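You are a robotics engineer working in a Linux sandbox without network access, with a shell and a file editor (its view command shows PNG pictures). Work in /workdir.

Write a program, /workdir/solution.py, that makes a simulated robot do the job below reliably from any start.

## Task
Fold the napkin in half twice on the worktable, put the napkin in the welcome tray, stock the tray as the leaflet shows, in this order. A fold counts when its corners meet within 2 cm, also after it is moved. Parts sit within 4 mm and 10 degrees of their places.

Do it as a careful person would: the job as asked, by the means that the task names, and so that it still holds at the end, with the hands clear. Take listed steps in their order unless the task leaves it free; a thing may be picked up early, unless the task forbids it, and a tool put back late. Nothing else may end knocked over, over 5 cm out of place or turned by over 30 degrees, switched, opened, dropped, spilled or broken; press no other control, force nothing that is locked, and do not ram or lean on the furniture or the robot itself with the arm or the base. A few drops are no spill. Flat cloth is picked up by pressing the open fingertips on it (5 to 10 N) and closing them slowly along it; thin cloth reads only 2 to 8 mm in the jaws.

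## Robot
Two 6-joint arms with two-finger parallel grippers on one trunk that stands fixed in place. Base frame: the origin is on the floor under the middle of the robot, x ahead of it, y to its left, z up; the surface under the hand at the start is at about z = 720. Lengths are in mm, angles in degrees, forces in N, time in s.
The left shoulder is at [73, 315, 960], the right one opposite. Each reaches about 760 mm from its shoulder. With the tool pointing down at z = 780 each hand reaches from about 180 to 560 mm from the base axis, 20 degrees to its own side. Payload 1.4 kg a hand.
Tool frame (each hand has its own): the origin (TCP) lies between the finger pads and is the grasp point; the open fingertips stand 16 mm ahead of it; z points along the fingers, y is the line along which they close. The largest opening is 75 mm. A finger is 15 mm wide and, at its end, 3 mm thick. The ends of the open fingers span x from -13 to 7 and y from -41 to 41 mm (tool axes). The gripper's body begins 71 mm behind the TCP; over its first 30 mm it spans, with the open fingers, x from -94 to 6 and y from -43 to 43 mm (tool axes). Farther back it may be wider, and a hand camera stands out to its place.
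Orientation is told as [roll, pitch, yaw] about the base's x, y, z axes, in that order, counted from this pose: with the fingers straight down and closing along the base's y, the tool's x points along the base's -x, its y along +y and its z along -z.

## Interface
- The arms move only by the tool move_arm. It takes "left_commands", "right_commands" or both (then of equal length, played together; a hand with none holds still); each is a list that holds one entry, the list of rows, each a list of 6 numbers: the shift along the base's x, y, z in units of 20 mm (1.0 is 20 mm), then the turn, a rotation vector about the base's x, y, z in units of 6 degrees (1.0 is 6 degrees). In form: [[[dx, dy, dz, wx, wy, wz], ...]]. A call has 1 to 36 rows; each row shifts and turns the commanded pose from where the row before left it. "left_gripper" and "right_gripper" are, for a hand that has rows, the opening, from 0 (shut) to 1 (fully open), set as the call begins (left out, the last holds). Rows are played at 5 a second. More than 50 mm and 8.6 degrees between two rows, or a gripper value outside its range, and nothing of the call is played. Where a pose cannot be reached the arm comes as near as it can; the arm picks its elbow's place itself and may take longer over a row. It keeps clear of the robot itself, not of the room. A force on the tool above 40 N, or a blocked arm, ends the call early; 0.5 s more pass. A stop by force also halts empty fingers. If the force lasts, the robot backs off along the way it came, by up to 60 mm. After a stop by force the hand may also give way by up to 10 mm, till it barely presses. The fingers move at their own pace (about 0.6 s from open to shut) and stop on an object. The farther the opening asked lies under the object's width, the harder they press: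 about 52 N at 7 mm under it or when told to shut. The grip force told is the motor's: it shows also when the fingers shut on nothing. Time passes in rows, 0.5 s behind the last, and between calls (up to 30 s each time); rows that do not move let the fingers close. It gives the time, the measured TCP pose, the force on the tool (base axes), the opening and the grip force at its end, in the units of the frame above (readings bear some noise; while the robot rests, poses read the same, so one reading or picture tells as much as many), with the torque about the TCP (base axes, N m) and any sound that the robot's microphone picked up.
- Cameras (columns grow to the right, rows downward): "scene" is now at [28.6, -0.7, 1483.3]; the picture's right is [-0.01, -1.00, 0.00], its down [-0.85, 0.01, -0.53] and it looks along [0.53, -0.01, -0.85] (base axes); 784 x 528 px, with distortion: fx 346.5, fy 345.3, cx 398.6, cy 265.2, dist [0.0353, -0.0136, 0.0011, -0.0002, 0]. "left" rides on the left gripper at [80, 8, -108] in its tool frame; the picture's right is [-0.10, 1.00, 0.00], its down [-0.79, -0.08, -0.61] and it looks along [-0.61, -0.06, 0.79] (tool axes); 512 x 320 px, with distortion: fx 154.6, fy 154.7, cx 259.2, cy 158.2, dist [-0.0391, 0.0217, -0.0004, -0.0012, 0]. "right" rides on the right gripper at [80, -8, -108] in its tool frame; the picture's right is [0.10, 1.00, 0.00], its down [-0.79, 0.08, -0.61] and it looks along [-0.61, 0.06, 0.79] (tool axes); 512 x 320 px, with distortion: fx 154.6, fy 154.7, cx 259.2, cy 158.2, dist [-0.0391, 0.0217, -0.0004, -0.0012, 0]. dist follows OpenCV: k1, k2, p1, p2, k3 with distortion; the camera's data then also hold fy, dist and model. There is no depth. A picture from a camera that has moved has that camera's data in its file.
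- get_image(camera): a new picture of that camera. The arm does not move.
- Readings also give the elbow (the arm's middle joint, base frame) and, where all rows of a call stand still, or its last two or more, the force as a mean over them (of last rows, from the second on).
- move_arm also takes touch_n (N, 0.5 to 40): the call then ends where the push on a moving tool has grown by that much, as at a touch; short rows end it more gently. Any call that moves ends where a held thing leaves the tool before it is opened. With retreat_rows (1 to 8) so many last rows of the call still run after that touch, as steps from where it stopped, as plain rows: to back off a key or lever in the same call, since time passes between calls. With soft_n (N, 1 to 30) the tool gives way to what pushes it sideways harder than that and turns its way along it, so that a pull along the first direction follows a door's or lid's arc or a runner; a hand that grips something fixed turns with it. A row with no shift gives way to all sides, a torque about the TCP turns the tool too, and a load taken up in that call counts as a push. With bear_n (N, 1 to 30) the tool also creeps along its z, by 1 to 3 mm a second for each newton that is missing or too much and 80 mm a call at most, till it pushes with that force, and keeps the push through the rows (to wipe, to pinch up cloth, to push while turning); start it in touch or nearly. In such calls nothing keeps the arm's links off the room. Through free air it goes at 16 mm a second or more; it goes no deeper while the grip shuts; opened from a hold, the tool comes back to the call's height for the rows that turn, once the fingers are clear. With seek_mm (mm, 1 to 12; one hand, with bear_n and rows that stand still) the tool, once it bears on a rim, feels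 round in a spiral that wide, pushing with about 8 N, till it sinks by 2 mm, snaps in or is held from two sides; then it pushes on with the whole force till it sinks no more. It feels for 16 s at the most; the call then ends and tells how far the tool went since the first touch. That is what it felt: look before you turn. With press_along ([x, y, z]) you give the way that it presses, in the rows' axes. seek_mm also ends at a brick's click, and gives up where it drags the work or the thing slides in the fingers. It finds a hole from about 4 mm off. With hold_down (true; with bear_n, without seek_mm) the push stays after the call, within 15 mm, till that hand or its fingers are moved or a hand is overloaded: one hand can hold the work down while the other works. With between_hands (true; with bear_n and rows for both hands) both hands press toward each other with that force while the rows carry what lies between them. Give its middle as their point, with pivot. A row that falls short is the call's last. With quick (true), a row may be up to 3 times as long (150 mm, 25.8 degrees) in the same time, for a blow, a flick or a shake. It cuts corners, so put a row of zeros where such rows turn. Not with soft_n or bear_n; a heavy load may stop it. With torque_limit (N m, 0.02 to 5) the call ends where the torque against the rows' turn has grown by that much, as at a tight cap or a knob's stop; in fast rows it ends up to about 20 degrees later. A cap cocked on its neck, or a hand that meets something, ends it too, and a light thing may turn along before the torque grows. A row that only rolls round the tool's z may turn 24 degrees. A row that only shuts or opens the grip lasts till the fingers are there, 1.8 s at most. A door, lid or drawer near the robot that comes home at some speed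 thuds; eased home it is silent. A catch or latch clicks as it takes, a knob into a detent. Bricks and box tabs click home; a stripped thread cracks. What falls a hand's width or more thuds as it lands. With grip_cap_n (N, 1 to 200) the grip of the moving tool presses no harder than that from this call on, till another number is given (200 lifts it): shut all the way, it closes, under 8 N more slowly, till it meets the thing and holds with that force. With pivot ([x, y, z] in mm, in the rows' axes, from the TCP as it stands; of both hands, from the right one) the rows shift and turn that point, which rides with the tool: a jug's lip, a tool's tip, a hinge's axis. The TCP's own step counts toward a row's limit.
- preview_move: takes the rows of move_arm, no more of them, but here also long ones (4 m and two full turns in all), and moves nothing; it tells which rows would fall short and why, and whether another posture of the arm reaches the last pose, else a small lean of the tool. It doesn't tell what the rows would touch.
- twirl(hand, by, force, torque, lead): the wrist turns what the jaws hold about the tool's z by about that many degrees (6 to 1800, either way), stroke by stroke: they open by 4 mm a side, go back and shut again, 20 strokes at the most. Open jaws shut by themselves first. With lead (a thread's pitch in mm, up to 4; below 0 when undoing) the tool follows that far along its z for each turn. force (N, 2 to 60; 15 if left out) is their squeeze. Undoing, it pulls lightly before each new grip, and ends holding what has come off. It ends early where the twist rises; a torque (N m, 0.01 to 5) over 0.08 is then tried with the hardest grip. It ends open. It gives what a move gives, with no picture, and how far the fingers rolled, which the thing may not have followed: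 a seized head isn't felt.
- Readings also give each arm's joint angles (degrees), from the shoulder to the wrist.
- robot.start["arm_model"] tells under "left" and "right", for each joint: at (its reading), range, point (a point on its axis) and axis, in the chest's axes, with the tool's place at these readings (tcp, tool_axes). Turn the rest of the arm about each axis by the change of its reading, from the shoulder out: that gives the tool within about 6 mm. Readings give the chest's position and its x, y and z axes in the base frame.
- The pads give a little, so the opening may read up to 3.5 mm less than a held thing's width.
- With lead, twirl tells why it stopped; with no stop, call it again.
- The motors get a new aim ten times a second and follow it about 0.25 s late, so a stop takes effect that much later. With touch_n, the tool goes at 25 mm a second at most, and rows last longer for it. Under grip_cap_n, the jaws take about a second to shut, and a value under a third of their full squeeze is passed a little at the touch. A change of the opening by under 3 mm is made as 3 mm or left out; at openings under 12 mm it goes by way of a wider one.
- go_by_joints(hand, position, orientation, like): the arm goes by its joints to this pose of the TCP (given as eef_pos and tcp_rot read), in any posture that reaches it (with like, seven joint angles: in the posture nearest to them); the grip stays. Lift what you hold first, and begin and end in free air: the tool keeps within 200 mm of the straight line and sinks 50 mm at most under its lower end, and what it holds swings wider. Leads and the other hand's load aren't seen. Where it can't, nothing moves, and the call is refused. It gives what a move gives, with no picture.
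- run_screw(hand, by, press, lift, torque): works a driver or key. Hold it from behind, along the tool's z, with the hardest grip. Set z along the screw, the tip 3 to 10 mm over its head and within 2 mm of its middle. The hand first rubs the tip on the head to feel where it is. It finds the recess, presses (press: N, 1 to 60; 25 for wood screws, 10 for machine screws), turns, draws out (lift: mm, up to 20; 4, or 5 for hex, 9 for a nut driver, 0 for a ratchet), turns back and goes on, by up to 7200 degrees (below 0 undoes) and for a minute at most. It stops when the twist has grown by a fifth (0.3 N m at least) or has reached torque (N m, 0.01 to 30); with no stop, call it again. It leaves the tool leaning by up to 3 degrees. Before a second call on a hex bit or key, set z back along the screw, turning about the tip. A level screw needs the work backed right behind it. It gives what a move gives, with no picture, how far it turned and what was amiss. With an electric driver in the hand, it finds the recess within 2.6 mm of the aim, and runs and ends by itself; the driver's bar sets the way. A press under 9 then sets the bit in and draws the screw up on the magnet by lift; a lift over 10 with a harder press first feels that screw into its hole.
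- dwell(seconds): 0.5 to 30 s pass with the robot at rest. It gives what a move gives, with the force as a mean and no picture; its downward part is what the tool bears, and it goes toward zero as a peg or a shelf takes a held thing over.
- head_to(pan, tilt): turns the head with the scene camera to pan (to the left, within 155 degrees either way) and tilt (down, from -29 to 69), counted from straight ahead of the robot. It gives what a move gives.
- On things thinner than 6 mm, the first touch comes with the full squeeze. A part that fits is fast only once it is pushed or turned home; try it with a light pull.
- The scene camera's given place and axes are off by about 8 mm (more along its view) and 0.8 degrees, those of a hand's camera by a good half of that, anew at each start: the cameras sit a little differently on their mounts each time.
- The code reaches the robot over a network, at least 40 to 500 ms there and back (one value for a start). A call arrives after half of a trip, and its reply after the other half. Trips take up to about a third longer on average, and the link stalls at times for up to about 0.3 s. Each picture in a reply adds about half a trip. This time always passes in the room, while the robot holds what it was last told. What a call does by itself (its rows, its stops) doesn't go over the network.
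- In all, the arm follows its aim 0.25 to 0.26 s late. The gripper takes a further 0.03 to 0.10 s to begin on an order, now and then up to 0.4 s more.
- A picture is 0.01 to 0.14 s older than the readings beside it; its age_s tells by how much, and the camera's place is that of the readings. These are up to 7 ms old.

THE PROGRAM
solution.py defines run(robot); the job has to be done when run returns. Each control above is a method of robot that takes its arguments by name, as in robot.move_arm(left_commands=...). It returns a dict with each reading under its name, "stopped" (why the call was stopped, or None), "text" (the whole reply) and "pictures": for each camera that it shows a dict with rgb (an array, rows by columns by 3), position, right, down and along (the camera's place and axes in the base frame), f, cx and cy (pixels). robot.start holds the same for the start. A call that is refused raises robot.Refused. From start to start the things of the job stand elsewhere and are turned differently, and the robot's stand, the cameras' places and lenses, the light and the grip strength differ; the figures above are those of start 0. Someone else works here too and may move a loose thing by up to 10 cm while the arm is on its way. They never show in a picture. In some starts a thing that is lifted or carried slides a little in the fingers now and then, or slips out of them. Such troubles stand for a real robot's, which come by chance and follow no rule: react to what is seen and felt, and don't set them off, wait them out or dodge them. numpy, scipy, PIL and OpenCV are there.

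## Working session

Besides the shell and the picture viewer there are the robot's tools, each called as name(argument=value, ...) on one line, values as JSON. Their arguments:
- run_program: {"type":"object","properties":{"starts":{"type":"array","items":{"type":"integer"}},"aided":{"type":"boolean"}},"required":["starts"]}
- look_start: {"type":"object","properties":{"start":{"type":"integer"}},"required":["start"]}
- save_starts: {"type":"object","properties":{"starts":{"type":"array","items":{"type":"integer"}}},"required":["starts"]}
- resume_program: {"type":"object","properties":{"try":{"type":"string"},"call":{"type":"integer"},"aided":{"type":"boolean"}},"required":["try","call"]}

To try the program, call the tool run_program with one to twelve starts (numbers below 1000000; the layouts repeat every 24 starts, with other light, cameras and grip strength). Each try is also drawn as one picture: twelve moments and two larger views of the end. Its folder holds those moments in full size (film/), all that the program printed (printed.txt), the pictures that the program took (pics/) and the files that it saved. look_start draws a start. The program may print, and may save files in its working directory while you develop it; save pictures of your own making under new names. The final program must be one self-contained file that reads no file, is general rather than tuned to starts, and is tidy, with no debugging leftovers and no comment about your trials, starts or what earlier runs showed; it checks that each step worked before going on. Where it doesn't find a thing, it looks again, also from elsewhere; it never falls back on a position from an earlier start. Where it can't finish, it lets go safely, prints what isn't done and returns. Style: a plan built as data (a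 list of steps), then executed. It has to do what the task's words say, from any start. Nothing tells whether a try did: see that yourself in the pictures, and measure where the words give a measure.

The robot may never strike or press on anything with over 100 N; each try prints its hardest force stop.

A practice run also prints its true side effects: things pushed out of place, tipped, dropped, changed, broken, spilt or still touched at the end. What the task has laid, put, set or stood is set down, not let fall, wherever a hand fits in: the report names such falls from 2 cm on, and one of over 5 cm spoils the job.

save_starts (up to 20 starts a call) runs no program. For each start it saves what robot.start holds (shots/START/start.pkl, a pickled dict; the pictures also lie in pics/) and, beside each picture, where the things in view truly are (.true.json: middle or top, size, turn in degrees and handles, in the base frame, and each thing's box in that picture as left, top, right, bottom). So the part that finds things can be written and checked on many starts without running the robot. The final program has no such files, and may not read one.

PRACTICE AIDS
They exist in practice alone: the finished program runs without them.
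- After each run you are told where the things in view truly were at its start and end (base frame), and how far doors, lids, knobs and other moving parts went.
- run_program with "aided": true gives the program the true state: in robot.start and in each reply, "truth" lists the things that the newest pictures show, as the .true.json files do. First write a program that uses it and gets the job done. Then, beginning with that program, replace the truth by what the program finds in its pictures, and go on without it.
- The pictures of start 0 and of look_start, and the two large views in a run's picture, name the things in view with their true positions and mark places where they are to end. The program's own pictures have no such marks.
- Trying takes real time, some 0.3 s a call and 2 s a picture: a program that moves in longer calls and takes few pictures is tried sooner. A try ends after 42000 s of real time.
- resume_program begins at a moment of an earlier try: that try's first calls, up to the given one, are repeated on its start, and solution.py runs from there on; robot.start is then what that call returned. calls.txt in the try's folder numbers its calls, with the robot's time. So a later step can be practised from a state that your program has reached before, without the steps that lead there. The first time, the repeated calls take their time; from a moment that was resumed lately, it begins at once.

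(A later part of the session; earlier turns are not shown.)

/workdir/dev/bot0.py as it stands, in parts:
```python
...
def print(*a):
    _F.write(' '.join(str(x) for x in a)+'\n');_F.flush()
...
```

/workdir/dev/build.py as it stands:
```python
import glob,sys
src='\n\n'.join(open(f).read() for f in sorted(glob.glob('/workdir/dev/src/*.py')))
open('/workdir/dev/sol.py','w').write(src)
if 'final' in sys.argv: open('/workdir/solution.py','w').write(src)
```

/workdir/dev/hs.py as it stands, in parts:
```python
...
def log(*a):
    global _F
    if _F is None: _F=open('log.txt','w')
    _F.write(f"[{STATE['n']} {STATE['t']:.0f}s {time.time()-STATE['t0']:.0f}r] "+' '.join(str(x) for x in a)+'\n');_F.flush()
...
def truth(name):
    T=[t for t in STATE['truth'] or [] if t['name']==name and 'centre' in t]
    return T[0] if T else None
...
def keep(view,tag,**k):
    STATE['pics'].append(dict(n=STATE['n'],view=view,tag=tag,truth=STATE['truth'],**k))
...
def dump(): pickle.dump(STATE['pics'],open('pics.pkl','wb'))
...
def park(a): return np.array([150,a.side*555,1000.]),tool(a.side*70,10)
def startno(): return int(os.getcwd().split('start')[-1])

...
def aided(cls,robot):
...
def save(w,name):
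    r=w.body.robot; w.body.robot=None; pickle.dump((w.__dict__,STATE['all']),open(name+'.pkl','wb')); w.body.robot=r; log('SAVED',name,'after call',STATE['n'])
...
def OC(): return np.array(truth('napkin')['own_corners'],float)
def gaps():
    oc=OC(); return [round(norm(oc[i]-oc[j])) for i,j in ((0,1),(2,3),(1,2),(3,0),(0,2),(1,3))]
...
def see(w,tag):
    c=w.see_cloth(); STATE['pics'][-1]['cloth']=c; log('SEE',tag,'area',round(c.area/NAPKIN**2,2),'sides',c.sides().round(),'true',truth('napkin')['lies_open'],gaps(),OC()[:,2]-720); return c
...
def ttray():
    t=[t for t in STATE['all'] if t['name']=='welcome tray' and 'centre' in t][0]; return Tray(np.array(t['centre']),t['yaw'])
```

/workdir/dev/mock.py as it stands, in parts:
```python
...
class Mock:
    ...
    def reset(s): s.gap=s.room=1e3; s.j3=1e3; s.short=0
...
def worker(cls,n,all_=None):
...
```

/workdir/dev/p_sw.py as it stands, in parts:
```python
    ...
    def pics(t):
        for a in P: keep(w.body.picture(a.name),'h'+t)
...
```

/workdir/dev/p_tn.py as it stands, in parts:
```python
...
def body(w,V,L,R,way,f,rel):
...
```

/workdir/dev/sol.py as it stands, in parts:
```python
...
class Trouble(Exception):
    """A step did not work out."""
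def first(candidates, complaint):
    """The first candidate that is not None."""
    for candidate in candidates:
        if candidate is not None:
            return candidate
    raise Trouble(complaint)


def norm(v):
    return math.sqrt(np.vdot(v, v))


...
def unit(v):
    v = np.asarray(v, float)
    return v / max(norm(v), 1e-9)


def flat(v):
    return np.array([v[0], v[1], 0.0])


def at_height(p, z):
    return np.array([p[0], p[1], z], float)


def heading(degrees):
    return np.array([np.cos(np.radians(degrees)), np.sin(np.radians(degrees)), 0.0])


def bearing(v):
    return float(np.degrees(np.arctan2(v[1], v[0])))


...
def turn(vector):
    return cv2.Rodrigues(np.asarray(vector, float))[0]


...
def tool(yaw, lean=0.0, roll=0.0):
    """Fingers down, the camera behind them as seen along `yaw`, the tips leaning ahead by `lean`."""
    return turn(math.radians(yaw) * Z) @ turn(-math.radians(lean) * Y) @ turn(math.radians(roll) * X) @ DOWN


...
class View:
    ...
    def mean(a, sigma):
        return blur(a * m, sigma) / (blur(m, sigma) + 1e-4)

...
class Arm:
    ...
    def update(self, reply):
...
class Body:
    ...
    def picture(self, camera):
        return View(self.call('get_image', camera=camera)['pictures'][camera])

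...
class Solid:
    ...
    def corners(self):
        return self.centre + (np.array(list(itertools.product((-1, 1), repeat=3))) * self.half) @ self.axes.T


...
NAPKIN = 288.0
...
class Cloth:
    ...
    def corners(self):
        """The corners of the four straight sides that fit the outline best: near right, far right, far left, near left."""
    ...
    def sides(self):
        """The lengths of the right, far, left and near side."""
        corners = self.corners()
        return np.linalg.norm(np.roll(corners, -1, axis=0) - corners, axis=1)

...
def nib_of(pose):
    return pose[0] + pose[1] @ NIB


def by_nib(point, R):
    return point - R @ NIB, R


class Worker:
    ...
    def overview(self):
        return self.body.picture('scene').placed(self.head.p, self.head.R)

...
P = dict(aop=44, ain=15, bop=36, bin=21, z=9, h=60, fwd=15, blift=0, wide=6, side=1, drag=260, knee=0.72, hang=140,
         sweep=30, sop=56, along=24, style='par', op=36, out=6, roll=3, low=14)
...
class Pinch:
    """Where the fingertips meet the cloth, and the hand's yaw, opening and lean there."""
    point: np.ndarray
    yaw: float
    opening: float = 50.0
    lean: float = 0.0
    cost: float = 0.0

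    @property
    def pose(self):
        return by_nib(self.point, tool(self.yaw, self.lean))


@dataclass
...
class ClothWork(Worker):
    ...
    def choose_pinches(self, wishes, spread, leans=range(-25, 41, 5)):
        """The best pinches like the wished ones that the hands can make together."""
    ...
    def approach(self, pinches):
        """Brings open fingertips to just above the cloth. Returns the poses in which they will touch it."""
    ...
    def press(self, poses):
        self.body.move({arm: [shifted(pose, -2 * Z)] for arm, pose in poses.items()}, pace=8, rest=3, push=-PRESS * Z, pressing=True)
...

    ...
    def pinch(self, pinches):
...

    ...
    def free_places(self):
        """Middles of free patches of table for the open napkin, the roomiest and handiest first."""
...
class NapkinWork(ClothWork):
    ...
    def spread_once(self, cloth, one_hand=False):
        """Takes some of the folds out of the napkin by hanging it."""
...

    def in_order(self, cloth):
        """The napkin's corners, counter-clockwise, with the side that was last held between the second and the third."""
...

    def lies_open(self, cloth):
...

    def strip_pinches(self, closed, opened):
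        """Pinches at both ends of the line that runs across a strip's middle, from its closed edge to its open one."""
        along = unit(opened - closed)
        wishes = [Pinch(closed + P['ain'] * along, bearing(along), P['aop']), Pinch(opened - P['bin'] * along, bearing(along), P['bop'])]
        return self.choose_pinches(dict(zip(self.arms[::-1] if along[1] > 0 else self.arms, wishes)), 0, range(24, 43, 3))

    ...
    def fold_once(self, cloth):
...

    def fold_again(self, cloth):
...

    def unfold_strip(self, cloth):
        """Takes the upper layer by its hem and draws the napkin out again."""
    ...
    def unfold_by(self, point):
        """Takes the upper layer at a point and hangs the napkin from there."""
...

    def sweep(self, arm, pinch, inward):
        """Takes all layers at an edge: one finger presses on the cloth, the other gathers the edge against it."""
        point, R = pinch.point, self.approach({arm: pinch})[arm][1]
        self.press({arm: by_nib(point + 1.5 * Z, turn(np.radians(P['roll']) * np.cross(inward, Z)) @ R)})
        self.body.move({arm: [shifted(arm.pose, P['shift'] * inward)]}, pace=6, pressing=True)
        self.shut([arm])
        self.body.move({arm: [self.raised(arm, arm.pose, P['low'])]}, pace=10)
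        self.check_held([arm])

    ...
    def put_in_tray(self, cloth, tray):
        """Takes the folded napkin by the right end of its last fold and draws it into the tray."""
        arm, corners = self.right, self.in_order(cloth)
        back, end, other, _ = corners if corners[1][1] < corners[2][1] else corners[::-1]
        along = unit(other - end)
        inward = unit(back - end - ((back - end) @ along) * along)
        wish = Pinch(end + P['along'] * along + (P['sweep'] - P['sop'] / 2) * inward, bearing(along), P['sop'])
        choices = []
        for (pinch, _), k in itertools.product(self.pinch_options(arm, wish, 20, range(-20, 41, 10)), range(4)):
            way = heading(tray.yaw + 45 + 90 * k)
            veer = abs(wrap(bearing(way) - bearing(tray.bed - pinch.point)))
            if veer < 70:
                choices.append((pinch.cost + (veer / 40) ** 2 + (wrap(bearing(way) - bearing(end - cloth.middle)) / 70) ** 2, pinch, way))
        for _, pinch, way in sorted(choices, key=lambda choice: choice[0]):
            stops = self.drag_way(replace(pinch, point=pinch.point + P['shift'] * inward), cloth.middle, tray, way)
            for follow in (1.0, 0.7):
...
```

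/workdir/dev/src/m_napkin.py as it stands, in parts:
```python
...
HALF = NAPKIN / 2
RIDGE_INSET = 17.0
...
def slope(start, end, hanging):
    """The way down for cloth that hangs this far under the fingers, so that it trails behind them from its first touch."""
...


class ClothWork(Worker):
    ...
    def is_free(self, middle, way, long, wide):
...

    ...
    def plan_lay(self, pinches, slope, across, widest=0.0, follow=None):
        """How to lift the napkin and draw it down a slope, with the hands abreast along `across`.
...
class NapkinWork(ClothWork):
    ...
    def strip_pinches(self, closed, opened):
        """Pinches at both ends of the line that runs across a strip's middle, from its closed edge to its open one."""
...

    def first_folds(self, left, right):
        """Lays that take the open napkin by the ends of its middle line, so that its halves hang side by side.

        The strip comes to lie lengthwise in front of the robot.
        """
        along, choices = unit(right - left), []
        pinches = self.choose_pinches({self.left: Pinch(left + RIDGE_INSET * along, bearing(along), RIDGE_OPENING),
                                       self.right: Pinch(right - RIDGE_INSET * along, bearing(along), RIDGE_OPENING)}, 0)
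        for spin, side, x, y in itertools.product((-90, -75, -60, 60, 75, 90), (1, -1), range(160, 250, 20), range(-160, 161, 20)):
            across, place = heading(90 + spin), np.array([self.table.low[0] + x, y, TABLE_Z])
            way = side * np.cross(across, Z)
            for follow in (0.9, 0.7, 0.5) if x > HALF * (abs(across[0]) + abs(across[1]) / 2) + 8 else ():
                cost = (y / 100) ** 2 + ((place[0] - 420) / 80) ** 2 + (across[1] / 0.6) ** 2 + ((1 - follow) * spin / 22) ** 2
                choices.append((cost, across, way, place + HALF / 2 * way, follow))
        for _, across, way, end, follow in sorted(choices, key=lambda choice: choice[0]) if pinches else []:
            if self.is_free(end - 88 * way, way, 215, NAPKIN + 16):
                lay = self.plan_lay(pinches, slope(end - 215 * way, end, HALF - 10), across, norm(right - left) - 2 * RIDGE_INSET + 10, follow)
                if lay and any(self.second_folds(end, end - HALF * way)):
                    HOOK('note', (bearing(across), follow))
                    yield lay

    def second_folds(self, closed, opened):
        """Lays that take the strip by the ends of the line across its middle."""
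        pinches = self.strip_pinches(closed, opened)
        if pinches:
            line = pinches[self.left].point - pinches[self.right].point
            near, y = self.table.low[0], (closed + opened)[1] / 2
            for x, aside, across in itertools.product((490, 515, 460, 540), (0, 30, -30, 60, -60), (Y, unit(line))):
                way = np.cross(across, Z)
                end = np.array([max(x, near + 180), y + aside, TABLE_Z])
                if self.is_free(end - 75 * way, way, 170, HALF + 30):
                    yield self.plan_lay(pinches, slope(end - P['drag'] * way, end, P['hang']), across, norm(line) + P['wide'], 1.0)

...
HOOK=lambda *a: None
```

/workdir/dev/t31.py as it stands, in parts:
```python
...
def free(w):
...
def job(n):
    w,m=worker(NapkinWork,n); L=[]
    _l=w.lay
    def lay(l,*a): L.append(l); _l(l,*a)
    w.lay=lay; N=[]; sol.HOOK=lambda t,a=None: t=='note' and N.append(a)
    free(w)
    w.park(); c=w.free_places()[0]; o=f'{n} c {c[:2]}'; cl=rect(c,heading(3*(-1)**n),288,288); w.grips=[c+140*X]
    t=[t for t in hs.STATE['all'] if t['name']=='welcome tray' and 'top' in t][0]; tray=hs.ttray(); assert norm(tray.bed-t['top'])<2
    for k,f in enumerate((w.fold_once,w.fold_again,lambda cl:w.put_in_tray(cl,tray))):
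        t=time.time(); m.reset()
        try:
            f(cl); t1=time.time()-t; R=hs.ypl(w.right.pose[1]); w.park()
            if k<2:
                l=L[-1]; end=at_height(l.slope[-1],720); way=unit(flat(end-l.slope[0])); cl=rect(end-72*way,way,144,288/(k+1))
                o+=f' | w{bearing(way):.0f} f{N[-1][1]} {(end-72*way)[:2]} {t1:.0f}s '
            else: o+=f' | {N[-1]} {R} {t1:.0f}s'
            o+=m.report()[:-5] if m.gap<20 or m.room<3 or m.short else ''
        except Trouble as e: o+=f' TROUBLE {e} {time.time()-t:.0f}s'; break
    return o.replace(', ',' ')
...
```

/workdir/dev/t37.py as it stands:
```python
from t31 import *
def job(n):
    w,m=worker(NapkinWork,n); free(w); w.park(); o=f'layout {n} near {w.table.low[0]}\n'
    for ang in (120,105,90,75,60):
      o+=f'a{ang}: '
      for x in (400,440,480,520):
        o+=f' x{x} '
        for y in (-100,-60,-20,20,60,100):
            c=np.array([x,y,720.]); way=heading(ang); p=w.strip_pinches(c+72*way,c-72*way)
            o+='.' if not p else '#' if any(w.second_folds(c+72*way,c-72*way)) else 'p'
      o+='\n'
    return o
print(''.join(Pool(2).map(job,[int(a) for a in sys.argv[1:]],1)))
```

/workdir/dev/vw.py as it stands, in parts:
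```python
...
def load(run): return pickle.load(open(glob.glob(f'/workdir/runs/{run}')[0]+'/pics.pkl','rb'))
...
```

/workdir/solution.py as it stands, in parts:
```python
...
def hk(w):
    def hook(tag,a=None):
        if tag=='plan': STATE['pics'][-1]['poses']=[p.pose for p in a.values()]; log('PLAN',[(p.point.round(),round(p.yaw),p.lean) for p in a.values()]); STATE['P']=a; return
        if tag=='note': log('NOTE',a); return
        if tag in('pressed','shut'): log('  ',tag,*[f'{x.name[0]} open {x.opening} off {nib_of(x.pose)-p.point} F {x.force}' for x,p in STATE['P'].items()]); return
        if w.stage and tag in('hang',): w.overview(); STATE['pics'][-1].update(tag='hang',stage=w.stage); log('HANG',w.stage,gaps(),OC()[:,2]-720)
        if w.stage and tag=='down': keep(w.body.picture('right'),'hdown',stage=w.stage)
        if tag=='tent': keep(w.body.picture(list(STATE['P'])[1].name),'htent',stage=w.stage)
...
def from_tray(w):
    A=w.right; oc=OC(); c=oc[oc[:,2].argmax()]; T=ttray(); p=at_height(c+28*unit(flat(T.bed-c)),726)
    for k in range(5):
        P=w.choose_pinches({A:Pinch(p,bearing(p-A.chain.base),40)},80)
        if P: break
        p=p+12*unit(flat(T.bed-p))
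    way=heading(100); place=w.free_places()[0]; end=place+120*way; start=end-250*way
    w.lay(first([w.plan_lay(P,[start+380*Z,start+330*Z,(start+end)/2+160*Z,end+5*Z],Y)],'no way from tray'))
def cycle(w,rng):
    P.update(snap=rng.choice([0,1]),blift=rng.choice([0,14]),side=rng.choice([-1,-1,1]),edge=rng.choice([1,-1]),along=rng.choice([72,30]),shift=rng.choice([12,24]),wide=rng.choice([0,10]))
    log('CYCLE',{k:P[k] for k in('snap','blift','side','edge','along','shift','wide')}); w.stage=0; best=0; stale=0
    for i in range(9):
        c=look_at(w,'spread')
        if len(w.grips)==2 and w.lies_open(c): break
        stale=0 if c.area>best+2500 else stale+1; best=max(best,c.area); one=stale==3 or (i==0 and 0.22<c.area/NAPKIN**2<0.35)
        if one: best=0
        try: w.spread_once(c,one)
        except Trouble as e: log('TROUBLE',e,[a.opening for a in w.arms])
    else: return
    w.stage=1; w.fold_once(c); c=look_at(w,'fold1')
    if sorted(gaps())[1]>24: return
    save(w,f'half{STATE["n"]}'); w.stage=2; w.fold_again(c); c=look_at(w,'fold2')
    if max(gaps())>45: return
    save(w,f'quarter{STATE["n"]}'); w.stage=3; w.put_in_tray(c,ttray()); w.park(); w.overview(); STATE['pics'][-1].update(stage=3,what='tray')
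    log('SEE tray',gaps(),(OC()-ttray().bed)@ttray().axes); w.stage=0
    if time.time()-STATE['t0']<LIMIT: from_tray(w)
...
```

```bash
cd /workdir/dev; python - <<'E'
p='src/m_napkin.py'; s=open(p).read()
s=s.replace('''    lean: float = 0.0
    cost: float = 0.0

    @property
    def pose(self):
        return by_nib(self.point, tool(self.yaw, self.lean))
''','''    lean: float = 0.0
    cost: float = 0.0
    tilt: np.ndarray = field(default_factory=lambda: np.zeros(3))

    @property
    def pose(self):
        return by_nib(self.point, turn(self.tilt) @ tool(self.yaw, self.lean))
''')
s=s.replace("0, range(24, 43, 3))","0, range(-24, 49, 4))")
s=s.replace('''        point, R = pinch.point, self.approach({arm: pinch})[arm][1]
        self.press({arm: by_nib(point + 1.5 * Z, turn(np.radians(P['roll']) * np.cross(inward, Z)) @ R)})
''','''        self.press(self.approach({arm: pinch}))
''')
s=s.replace('''bearing(along), P['sop'])
        choices = []''','''bearing(along), P['sop'],
                     tilt=np.radians(P['roll']) * np.cross(inward, Z))
        choices = []''')
open(p,'w').write(s)
E
python -c "
import sys; sys.path.insert(0,'.')
from sol import *
inward=-X; R=turn(np.radians(3)*np.cross(inward,Z)); print('outer finger dz',(R@(-28*inward))[2])"
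python build.py; python t37.py 4 8 10; sed -i 's/f{N\[-1\]\[1\]}/f{N[-1][1] if k==0 else [int(p.lean) for p in l.pinches.values()]}/' t31.py;  timeout 500 python t31.py $(seq 0 23) | cut -c1-260
```

```text
outer finger dz -1.4654067748024273
layout 4 near 310.0
a120:  x400 #####. x440 #####. x480 ###... x520 #.....
a105:  x400 ###.#. x440 ###... x480 ###.#. x520 ##....
a90:  x400 ###... x440 ##..p. x480 ##..p. x520 ##..p.
a75:  x400 ###.p. x440 ###.p. x480 ###.p. x520 ..#.p.
a60:  x400 ###... x440 ###... x480 ..#... x520 ......
layout 8 near 260.0
a120:  x400 ...... x440 #.#... x480 ##.... x520 ......
a105:  x400 #.#... x440 #..... x480 #..... x520 ###...
a90:  x400 #..#.. x440 #..#.. x480 ####.. x520 ####..
a75:  x400 #..... x440 ###... x480 ###... x520 ......
a60:  x400 ###... x440 ###... x480 ...... x520 ......
layout 10 near 310.0
a120:  x400 #####. x440 ####.# x480 ###... x520 #.....
a105:  x400 ###.## x440 ###..# x480 ###### x520 ####..
a90:  x400 ###.#. x440 ##p### x480 ###p## x520 ###p.#
a75:  x400 #####. x440 ###### x480 ####.# x520 ..##.#
a60:  x400 ###### x440 ####.. x480 ..##.. x520 .....#

0 c [428.  46.] | w120 f0.7 [440.   0.] 4s  | w0 f[44 32] [418.   3.] 1s  | ('drag' -59 1.0 -20) [70.  1. -5.] 0s
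1 c [428. -58.] | w-60 f0.7 [440. -60.] 6s  | w30 f[-24 36] [428. -99.] 1s gap 33  room 1 (left cam vs 14@[369. 155. 759.] nib [462. -15. 735.] in ['fold_again' 'lay' 'let_go' 'move']) j3 44 short 0  | ('drag' -45 1.0 -45) [75. -0. -0.] 0s
2 c [478.  76.] | w-120 f0.7 [490.  40.] 3s  | w-30 f[36 -24] [428.  79.] 1s gap 15 ['cam' 'finger' array([498.  68. 880.]) 'lay:1290' 'tent:1452' 'move:677' 'follow:671'] room 38  j3 27 short 0  | ('drag' -67 1.0 5) [ 66.   5. -14.] 0s
3 c [428.   0.] | w-120 f0.7 [440.  -0.] 4s  | w-30 f[36 -24] [428.  39.] 1s gap 16 ['cam' 'finger' array([448.  29. 880.]) 'lay:1290' 'tent:1452' 'move:677' 'follow:671'] room 38  j3 38 short 0 | ('drag' -101 1.0 -23) [37.  0. -0.] 0s
4 c [478. -52.] | w120 f0.7 [490. -20.] 3s  TROUBLE there is no room to fold the napkin again 0s
5 c [428.  34.] | w-120 f0.7 [440.  -0.] 4s  | w-30 f[36 -24] [428.  39.] 1s gap 16 ['cam' 'finger' array([448.  29. 880.]) 'lay:1290' 'tent:1452' 'move:677' 'follow:671'] room 14  j3 34 short 0 | ('drag' -45 1.0 16) [76. -0. -0.] 0s
6 c [478.  30.] TROUBLE there is no room to fold the napkin 0s
7 c [ 478. -176.] | w120 f0.5 [490. -60.] 5s  | w30 f[36 -24] [428. -99.] 1s gap 15 ['finger' 'cam' array([466. -55. 889.]) 'lay:1290' 'tent:1452' 'move:677' 'follow:671'] room 9  j3 31 short 0  | ('drag' -36 0.7 -36) [-89.  18.  25.] 0s
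8 c [ 428. -112.] | w120 f0.7 [460. -80.] 6s  | w0 f[36 -24] [418. -83.] 1s gap 15 ['finger' 'cam' array([436. -75. 889.]) 'lay:1290' 'tent:1452' 'move:677' 'follow:671'] room -5 (left cam vs 9@[313. 124. 753.] nib [404. -16. 687.] in ['fold_again' 'lay' 'tent
9 c [ 478. -128.] | w120 f0.7 [490. -60.] 2s  | w30 f[36 -24] [428. -99.] 1s gap 15 ['finger' 'cam' array([466. -55. 889.]) 'lay:1290' 'tent:1452' 'move:677' 'follow:671'] room 10  j3 31 short 0  | ('drag' -61 0.7 -55) [-100.   11.   23.] 0s
10 c [478. -16.] | w120 f0.7 [490. -20.] 4s  TROUBLE there is no room to fold the napkin again 0s
11 c [502.  -2.] TROUBLE there is no room to fold the napkin 8s
12 c [478. 124.] | w-90 f0.5 [470.  80.] 6s  | w0 f[36 -24] [418.  80.] 1s gap 13 ['cam' 'finger' array([463. 106. 879.]) 'lay:1290' 'tent:1452' 'move:677' 'follow:671'] room 25  j3 58 short 0  | ('drag' -38 1.0 -11) [79. -0. -0.] 0s
13 c [428.  40.] | w-105 f0.5 [460.  20.] 6s  | w-15 f[36 -24] [420.  37.] 1s gap 13 ['cam' 'finger' array([474.  43. 879.]) 'lay:1290' 'tent:1452' 'move:677' 'follow:671'] room 12  j3 52 short 0  | ('drag' -45 1.0 1) [76. -0. -0.] 0s
14 c [378.  16.] | w120 f0.7 [410.   0.] 9s  | w30 f[36 -24] [428. -39.] 1s gap 13 ['finger' 'cam' array([406.  16. 889.]) 'lay:1290' 'tent:1452' 'move:677' 'follow:671'] room 35  j3 38 short 0 | ('drag' -57 1.0 -47) [-97.   2.  25.] 0s
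15 c [478. -44.] | w-60 f0.7 [ 490. -100.] 7s  | w0 f[28 48] [418. -97.] 1s  | ('drag' -49 1.0 -13) [ 76.  -3. -15.] 0s
16 c [378.   0.] | w120 f0.7 [410.   0.] 10s  | w30 f[36 -24] [428. -39.] 1s gap 13 ['finger' 'cam' array([406.  16. 889.]) 'lay:1290' 'tent:1452' 'move:677' 'follow:671'] room 38  j3 38 short 0 | ('drag' -31 0.7 -30) [-73.  10.  17.] 0s
17 c [428.  92.] | w-120 f0.7 [440. 100.] 5s  | w0 f[36 -24] [418.  97.] 1s gap 15 ['cam' 'finger' array([460. 121. 880.]) 'lay:1290' 'tent:1452' 'move:677' 'follow:671'] room 13  j3 53 short 0  | ('drag' -47 1.0 -15) [75. -0. -0.] 0s
18 c [428.  42.] | w120 f0.7 [440.   0.] 4s  | w0 f[44 32] [418.   3.] 1s  | ('drag' -121 1.0 -71) [19. -0. -0.] 0s
19 c [478. -22.] | w105 f0.5 [490.   0.] 6s  | w15 f[36 -24] [420. -17.] 1s gap 13 ['finger' 'cam' array([504.  20. 889.]) 'lay:1290' 'tent:1452' 'move:677' 'follow:671'] room 6  j3 44 short 0  | ('drag' -34 1.0 -18) [ 87.  -4. -14.] 0s
20 c [466. -62.] | w120 f0.7 [490. -60.] 2s  | w30 f[36 -24] [428. -99.] 0s gap 15 ['finger' 'cam' array([466. -55. 889.]) 'lay:1290' 'tent:1452' 'move:677' 'follow:671'] room 8  j3 31 short 0  | ('drag' -48 0.7 -41) [-89.   3.  15.] 0s
21 c [428.  94.] | w60 f0.7 [440.  80.] 5s  | w0 f[-24 36] [418.  83.] 1s  | ('drag' -129 1.0 -78) [12. -0. -0.] 0s
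22 c [478. -12.] | w120 f0.7 [490. -20.] 3s  | w0 f[44 32] [418. -17.] 0s  | ('drag' -55 1.0 -20) [70. -0. -0.] 0s
23 c [428. -12.] | w-120 f0.7 [440.  -0.] 5s  | w-30 f[36 -24] [428.  39.] 0s gap 16 ['cam' 'finger' array([448.  29. 880.]) 'lay:1290' 'tent:1452' 'move:677' 'follow:671'] room 25  j3 38 short 0 | ('drag' -59 1.0 11) [ 71.  -1. -40.] 0s
```

```bash
cd /workdir/dev; python - <<'E'
p='src/m_napkin.py'; s=open(p).read()
s=s.replace("0, range(-24, 49, 4))","0, range(12, 49, 3))")
old=s[s.index("        for _, across, way, end, follow in sorted(choices"):s.index("    def second_folds")]
new='''        choices = [choice[1:] for choice in sorted(choices, key=lambda choice: choice[0]) if pinches]
        for doubt, (across, way, end, follow) in itertools.product((12, 0), choices):
            errors = [doubt * error for error in (way, -way, across, -across)] if doubt else []
            if self.is_free(end - 88 * way, way, 215, NAPKIN + 16):
                lay = self.plan_lay(pinches, slope(end - 215 * way, end, HALF - 10), across, norm(right - left) - 2 * RIDGE_INSET + 10, follow)
                if lay and all(self.strip_pinches(end + e, end + e - HALF * way) for e in errors) and any(self.second_folds(end, end - HALF * way)):
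                    HOOK('note', (bearing(across), follow))
                    yield lay

'''
s=s.replace(old,new)
open(p,'w').write(s)
E
python build.py; timeout 570 python t31.py $(seq 0 23) | cut -c1-200
```

```text
0 c [428.  46.] | w120 f0.7 [440.   0.] 4s  | w0 f[42 33] [418.   3.] 0s  | ('drag' -59 1.0 -20) [70.  1. -5.] 0s
1 c [428. -58.] | w-60 f0.7 [440. -80.] 7s  | w0 f[33 42] [418. -83.] 0s  | ('drag' -45 1.0 -17) [73. -0. -0.] 0s
2 c [478.  76.] | w-120 f0.7 [490.  40.] 3s  | w0 f[39 39] [418.  43.] 0s  | ('drag' -67 1.0 -24) [ 67.   5. -14.] 0s
3 c [428.   0.] | w-120 f0.7 [440.  -0.] 5s  | w0 f[39 39] [418.   3.] 1s  | ('drag' -101 1.0 -53) [37.  0. -0.] 0s
4 c [478. -52.] | w120 f0.7 [490. -60.] 5s  | w0 f[42 36] [418. -63.] 1s  | ('drag' -69 1.0 -28) [ 62.   2. -10.] 0s
5 c [428.  34.] | w-120 f0.7 [440.  -0.] 5s  | w0 f[39 39] [418.   3.] 1s  | ('drag' -45 1.0 -14) [76. -0. -0.] 0s
6 c [478.  30.] TROUBLE there is no room to fold the napkin 0s
7 c [ 478. -176.] | w-75 f0.5 [ 490. -100.] 11s  | w0 f[39 39] [418. -98.] 1s  | ('drag' -126 1.0 -75) [15.  6. -8.] 1s
8 c [ 428. -112.] | w105 f0.7 [ 440. -120.] 10s  | w0 f[39 39] [ 418. -122.] 0s  | ('drag' -64 1.0 -29) [61. -0.  0.] 0s
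9 c [ 478. -128.] | w-75 f0.5 [490. -80.] 11s  | w15 f[39 39] [420. -97.] 1s  | ('drag' -61 1.0 -39) [ 65.  -3. -20.] 0s
10 c [478. -16.] | w120 f0.7 [490. -40.] 5s  | w0 f[42 36] [418. -37.] 0s  | ('drag' -52 1.0 -14) [ 75.  -1. -20.] 0s
11 c [502.  -2.] | w-75 f0.5 [440. -60.] 14s  | w0 f[33 42] [418. -62.] 1s  | ('drag' -36 1.0 -6) [84.  0. -0.] 0s
12 c [478. 124.] | w-90 f0.5 [470.  80.] 7s  | w0 f[39 39] [418.  80.] 0s  | ('drag' -38 1.0 -11) [79. -0. -0.] 0s
13 c [428.  40.] | w-105 f0.5 [480.  20.] 8s  | w0 f[48 27] [418.  22.] 1s gap 36  room 1 (right cam vs 4@[ 382. -287.  734.] nib [445. -41. 696.] in ['fold_again' 'lay' 'tent']) j3 53 short 0 | ('dra
14 c [378.  16.] | w120 f0.7 [410.   0.] 10s  | w0 f[39 39] [418.  -3.] 1s  | ('drag' -57 1.0 -17) [ 74.   2. -25.] 0s
15 c [478. -44.] | w-60 f0.7 [ 490. -100.] 7s  | w0 f[27 48] [418. -97.] 1s  | ('drag' -49 1.0 -13) [ 76.  -3. -15.] 0s
16 c [378.   0.] | w120 f0.7 [410.   0.] 12s  | w0 f[39 39] [418.  -3.] 0s  | ('drag' -31 1.0 0) [ 90.  -2. -10.] 0s
17 c [428.  92.] | w-105 f0.5 [440.  60.] 10s  | w0 f[33 42] [418.  58.] 0s  | ('drag' -47 1.0 -15) [75. -0. -0.] 0s
18 c [428.  42.] | w120 f0.7 [440.   0.] 4s  | w0 f[42 33] [418.   3.] 0s  | ('drag' -121 1.0 -71) [19. -0. -0.] 0s
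19 c [478. -22.] | w-105 f0.5 [490. -40.] 9s  | w0 f[33 42] [418. -38.] 0s  | ('drag' -34 1.0 -2) [ 87.  -4. -14.] 0s
20 c [466. -62.] | w-60 f0.7 [490. -80.] 3s  | w0 f[33 42] [ 418. -107.] 1s  | ('drag' -48 1.0 -10) [ 80.  -0. -15.] 0s
21 c [428.  94.] | w60 f0.7 [440.  80.] 5s  | w0 f[33 42] [418.  53.] 1s  | ('drag' -129 1.0 -77) [13. -0. -0.] 0s
22 c [478. -12.] | w120 f0.7 [490. -20.] 5s  | w0 f[45 30] [418. -17.] 1s gap 40  room -9 (left cam vs 9@[388. 218. 753.] nib [417.  40. 767.] in ['fold_again' 'lay' 'carry' 'move']) j3 30 short 0 | (
23 c [428. -12.] | w-120 f0.7 [440.  -0.] 6s  | w0 f[39 39] [418. -27.] 1s  | ('drag' -59 1.0 -18) [ 71.  -1. -40.] 0s
```

```bash
cd /workdir/dev; cat > p_lab2.py <<'E'
import sys; sys.path.insert(0,'/workdir/dev')
from hs import *
import random
def hk(w):
    def hook(tag,a=None):
        if tag=='plan':
            STATE['pics'][-1]['poses']=[p.pose for p in a.values()]; STATE['pics'][-1]['P']=dict(P); log('PLAN',[(p.point.round(),round(p.yaw),p.lean,p.opening) for p in a.values()]); STATE['P']=a; return
        if tag=='style': STATE['pics'][-1]['styled']=a; return
        if tag=='note': log('NOTE',a); return
        if tag in('pressed','shut'): log('  ',tag,*[f'{x.name[0]} open {x.opening} off {nib_of(x.pose)-p.point} F {x.force}' for x,p in STATE['P'].items()]); return
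        if w.stage and tag in('hang',): w.overview(); STATE['pics'][-1].update(tag='hang',stage=w.stage); log('HANG',w.stage,gaps(),OC()[:,2]-720)
        if w.stage>1 and tag=='down': keep(w.body.picture('right'),'hdown',stage=w.stage); log('DOWN',w.stage,truth('napkin') and gaps())
        if tag=='tent': keep(w.body.picture(list(STATE['P'])[1].name),'htent',stage=w.stage)
    sol.HOOK=hook
def look_at(w,tag):
    c=see(w,tag); STATE['pics'][-1].update(stage=w.stage,what=tag); return c
def from_tray(w):
    A=w.right; oc=OC(); c=oc[oc[:,2].argmax()]; T=ttray(); p=at_height(c+36*unit(flat(T.bed-c)),729)
    for k in range(5):
        Q=w.choose_pinches({A:Pinch(p,bearing(p-A.chain.base),34)},80)
        if Q: break
        p=p+12*unit(flat(T.bed-p))
    way=heading(100); place=w.free_places()[0]; end=place+120*way; start=end-250*way
    w.lay(first([Q and w.plan_lay(Q,[start+380*Z,start+330*Z,(start+end)/2+160*Z,end+5*Z],Y)],'no way from tray'))
STYLES=[('par',36,6),('par',36,6),('par',26,6),('par',40,-8),('diag',28,6),('diag',28,6),('perp',30,6),('old',50,0)]
def late(): return time.time()-STATE['t0']>LIMIT
def cycle(w,rng):
    P.update(blift=rng.choice([0,0,7]),h=rng.choice([60,70]),wide=rng.choice([2,10]),knee=rng.choice([.72,.85]),shift=rng.choice([10,20]),along=rng.choice([22,36]))
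    P['fwd']={60:15,70:21}[P['h']]
    log('CYCLE',{k:P[k] for k in('blift','h','wide','knee','shift','along')}); w.stage=0; best=0; stale=0
    for i in range(9):
        c=look_at(w,'spread')
        if len(w.grips)==2 and (w.lies_open(c) or i>=4 and c.area>.86*NAPKIN**2 and norm(np.subtract(*w.in_order(c)[::3]))>NAPKIN-10 and c.sides().min()>NAPKIN-30): break
        if late(): return
        stale=0 if c.area>best+2500 or c.area>.7*NAPKIN**2 else stale+1; best=max(best,c.area); one=stale==3
        if one: best=0
        P['style'],P['op'],P['out']=rng.choice(STYLES); log('STYLE',P['style'],P['op'],P['out'])
        try: w.spread_once(c,one)
        except Trouble as e: log('TROUBLE',e,[a.opening for a in w.arms])
    else: return
    w.stage=1; w.fold_once(c); c=look_at(w,'fold1')
    try:
        if sorted(gaps())[1]>26: raise Trouble('bad strip')
        save(w,f'half{STATE["n"]}'); w.stage=2; w.fold_again(c)
    except Trouble as e:
        log('TROUBLE',e); w.stage=0
        if e.args[0][:3] in('bad','the') and 'fingers' not in e.args[0]: w.lay(first(w.unfold_strip(c),'no unfold'))
        return
    c=look_at(w,'fold2')
    if max(gaps())<48 and (rng.random()<.6 or late()):
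        save(w,f'quarter{STATE["n"]}'); w.stage=3; w.put_in_tray(c,ttray()); w.park(); w.overview(); STATE['pics'][-1].update(stage=3,what='tray')
        log('SEE tray',gaps(),((OC()-ttray().bed)@ttray().axes).round().tolist()); w.stage=0
        if not late(): from_tray(w)
    elif not late():
        w.stage=0; m=OC().mean(0); w.lay(first(w.unfold_by(at_height(m+42*unit(flat(c.middle-m)),723)),'no unfold'))
LIMIT=2700
@guarded
def run(robot):
    w=aided(NapkinWork,robot); hk(w); rng=random.Random(startno())
    while not late():
        try: cycle(w,rng)
        except Trouble as e: log('TROUBLE',e,traceback.format_exc().split('\n')[-6:-3])
        dump()
E
cp p_lab2.py ../solution.py
cat > t39.py <<'E'
from t31 import *
import glob
def job(r):
    n=int(r.split('start')[-1]); w,m=worker(NapkinWork,n); free(w); w.park(); o=f'{n}: '; S=[]
    sol.HOOK=lambda t,a=None: t=='style' and S.append(a)
    Q=[p for p in pickle.load(open(r+'/pics.pkl','rb')) if 'cloth' in p]
    for p in [p for p in Q if p['what']=='spread' and p['cloth'].area>.5*288**2][:3]:
        o+=f" | {p['cloth'].area/288**2:.2f} "
        for st in ('par','perp','diag'):
            P.update(style=st,op=32); S.clear(); w.grips=[]; m.reset()
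            try: w.spread_once(p['cloth']); o+=st[:2]+('+' if S and S[-1] else '-')+('!' if m.short or m.gap<15 or m.room<0 else ''); w.park()
            except Trouble as e: o+=' T:'+str(e)[:20]
    for p in [p for p in Q if p['what']=='fold1'][:1]:
        c=p['cloth']; C=c.corners(); oc=np.array([t for t in p['truth'] if t['name']=='napkin' and 'own_corners' in t][0]['own_corners']); w.grips=[2*c.middle-at_height(oc.mean(0),720)]
        try: w.lay(first(w.unfold_strip(c),'none')); o+=' unf ok'; w.park(); w.lay(first(w.unfold_by(c.middle),'none1')); o+=' by ok'
        except Trouble as e: o+=' unf '+str(e)
    return o
print('\n'.join(Pool(2).map(job,sorted(glob.glob('/workdir/runs/040_*'))[:10])))
E
timeout 570 python t39.py | cut -c1-200
```

```text
192:  | 0.66 pa+pe+di+ | 0.91 pa+pe+di+ | 0.59 pa+pe+di+ unf ok by ok
193:  | 0.52 pa+pe+di+ | 0.88 pa+pe+di+ | 0.95 pa+pe+di+ unf ok by ok
195:  | 0.60 pa+pe+di+ | 0.86 pa+pe+di+ | 0.87 pa+pe+di+
196:  | 0.57 pa+pe-di+ | 0.72 pa+pe-di+ | 0.73 pa+!pe-di+ unf ok by ok
197:  | 0.57 pa+pe+di+ | 0.72 pa-pe+di+ | 0.88 pa+!pe+di+ unf ok by ok
202:  | 0.64 pa+pe+di+ | 0.60 pa+pe+di+ | 0.71 pa+pe+di+ unf none
206:  | 0.60 pa+pe+di+ | 0.76 pa-pe+di+ | 0.86 pa-pe+di+ unf ok by ok
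207:  | 0.67 pa+pe+di+ | 0.67 pa-pe+di+ | 0.64 pa-pe+di+ unf ok by ok
208:  | 0.58 pa+pe+di+ | 0.92 pa+pe+di+ unf ok by ok
210:  | 0.58 pa+pe+di+ | 0.64 pa+pe+di+ | 0.65 pa+pe+di+ unf ok by ok
```

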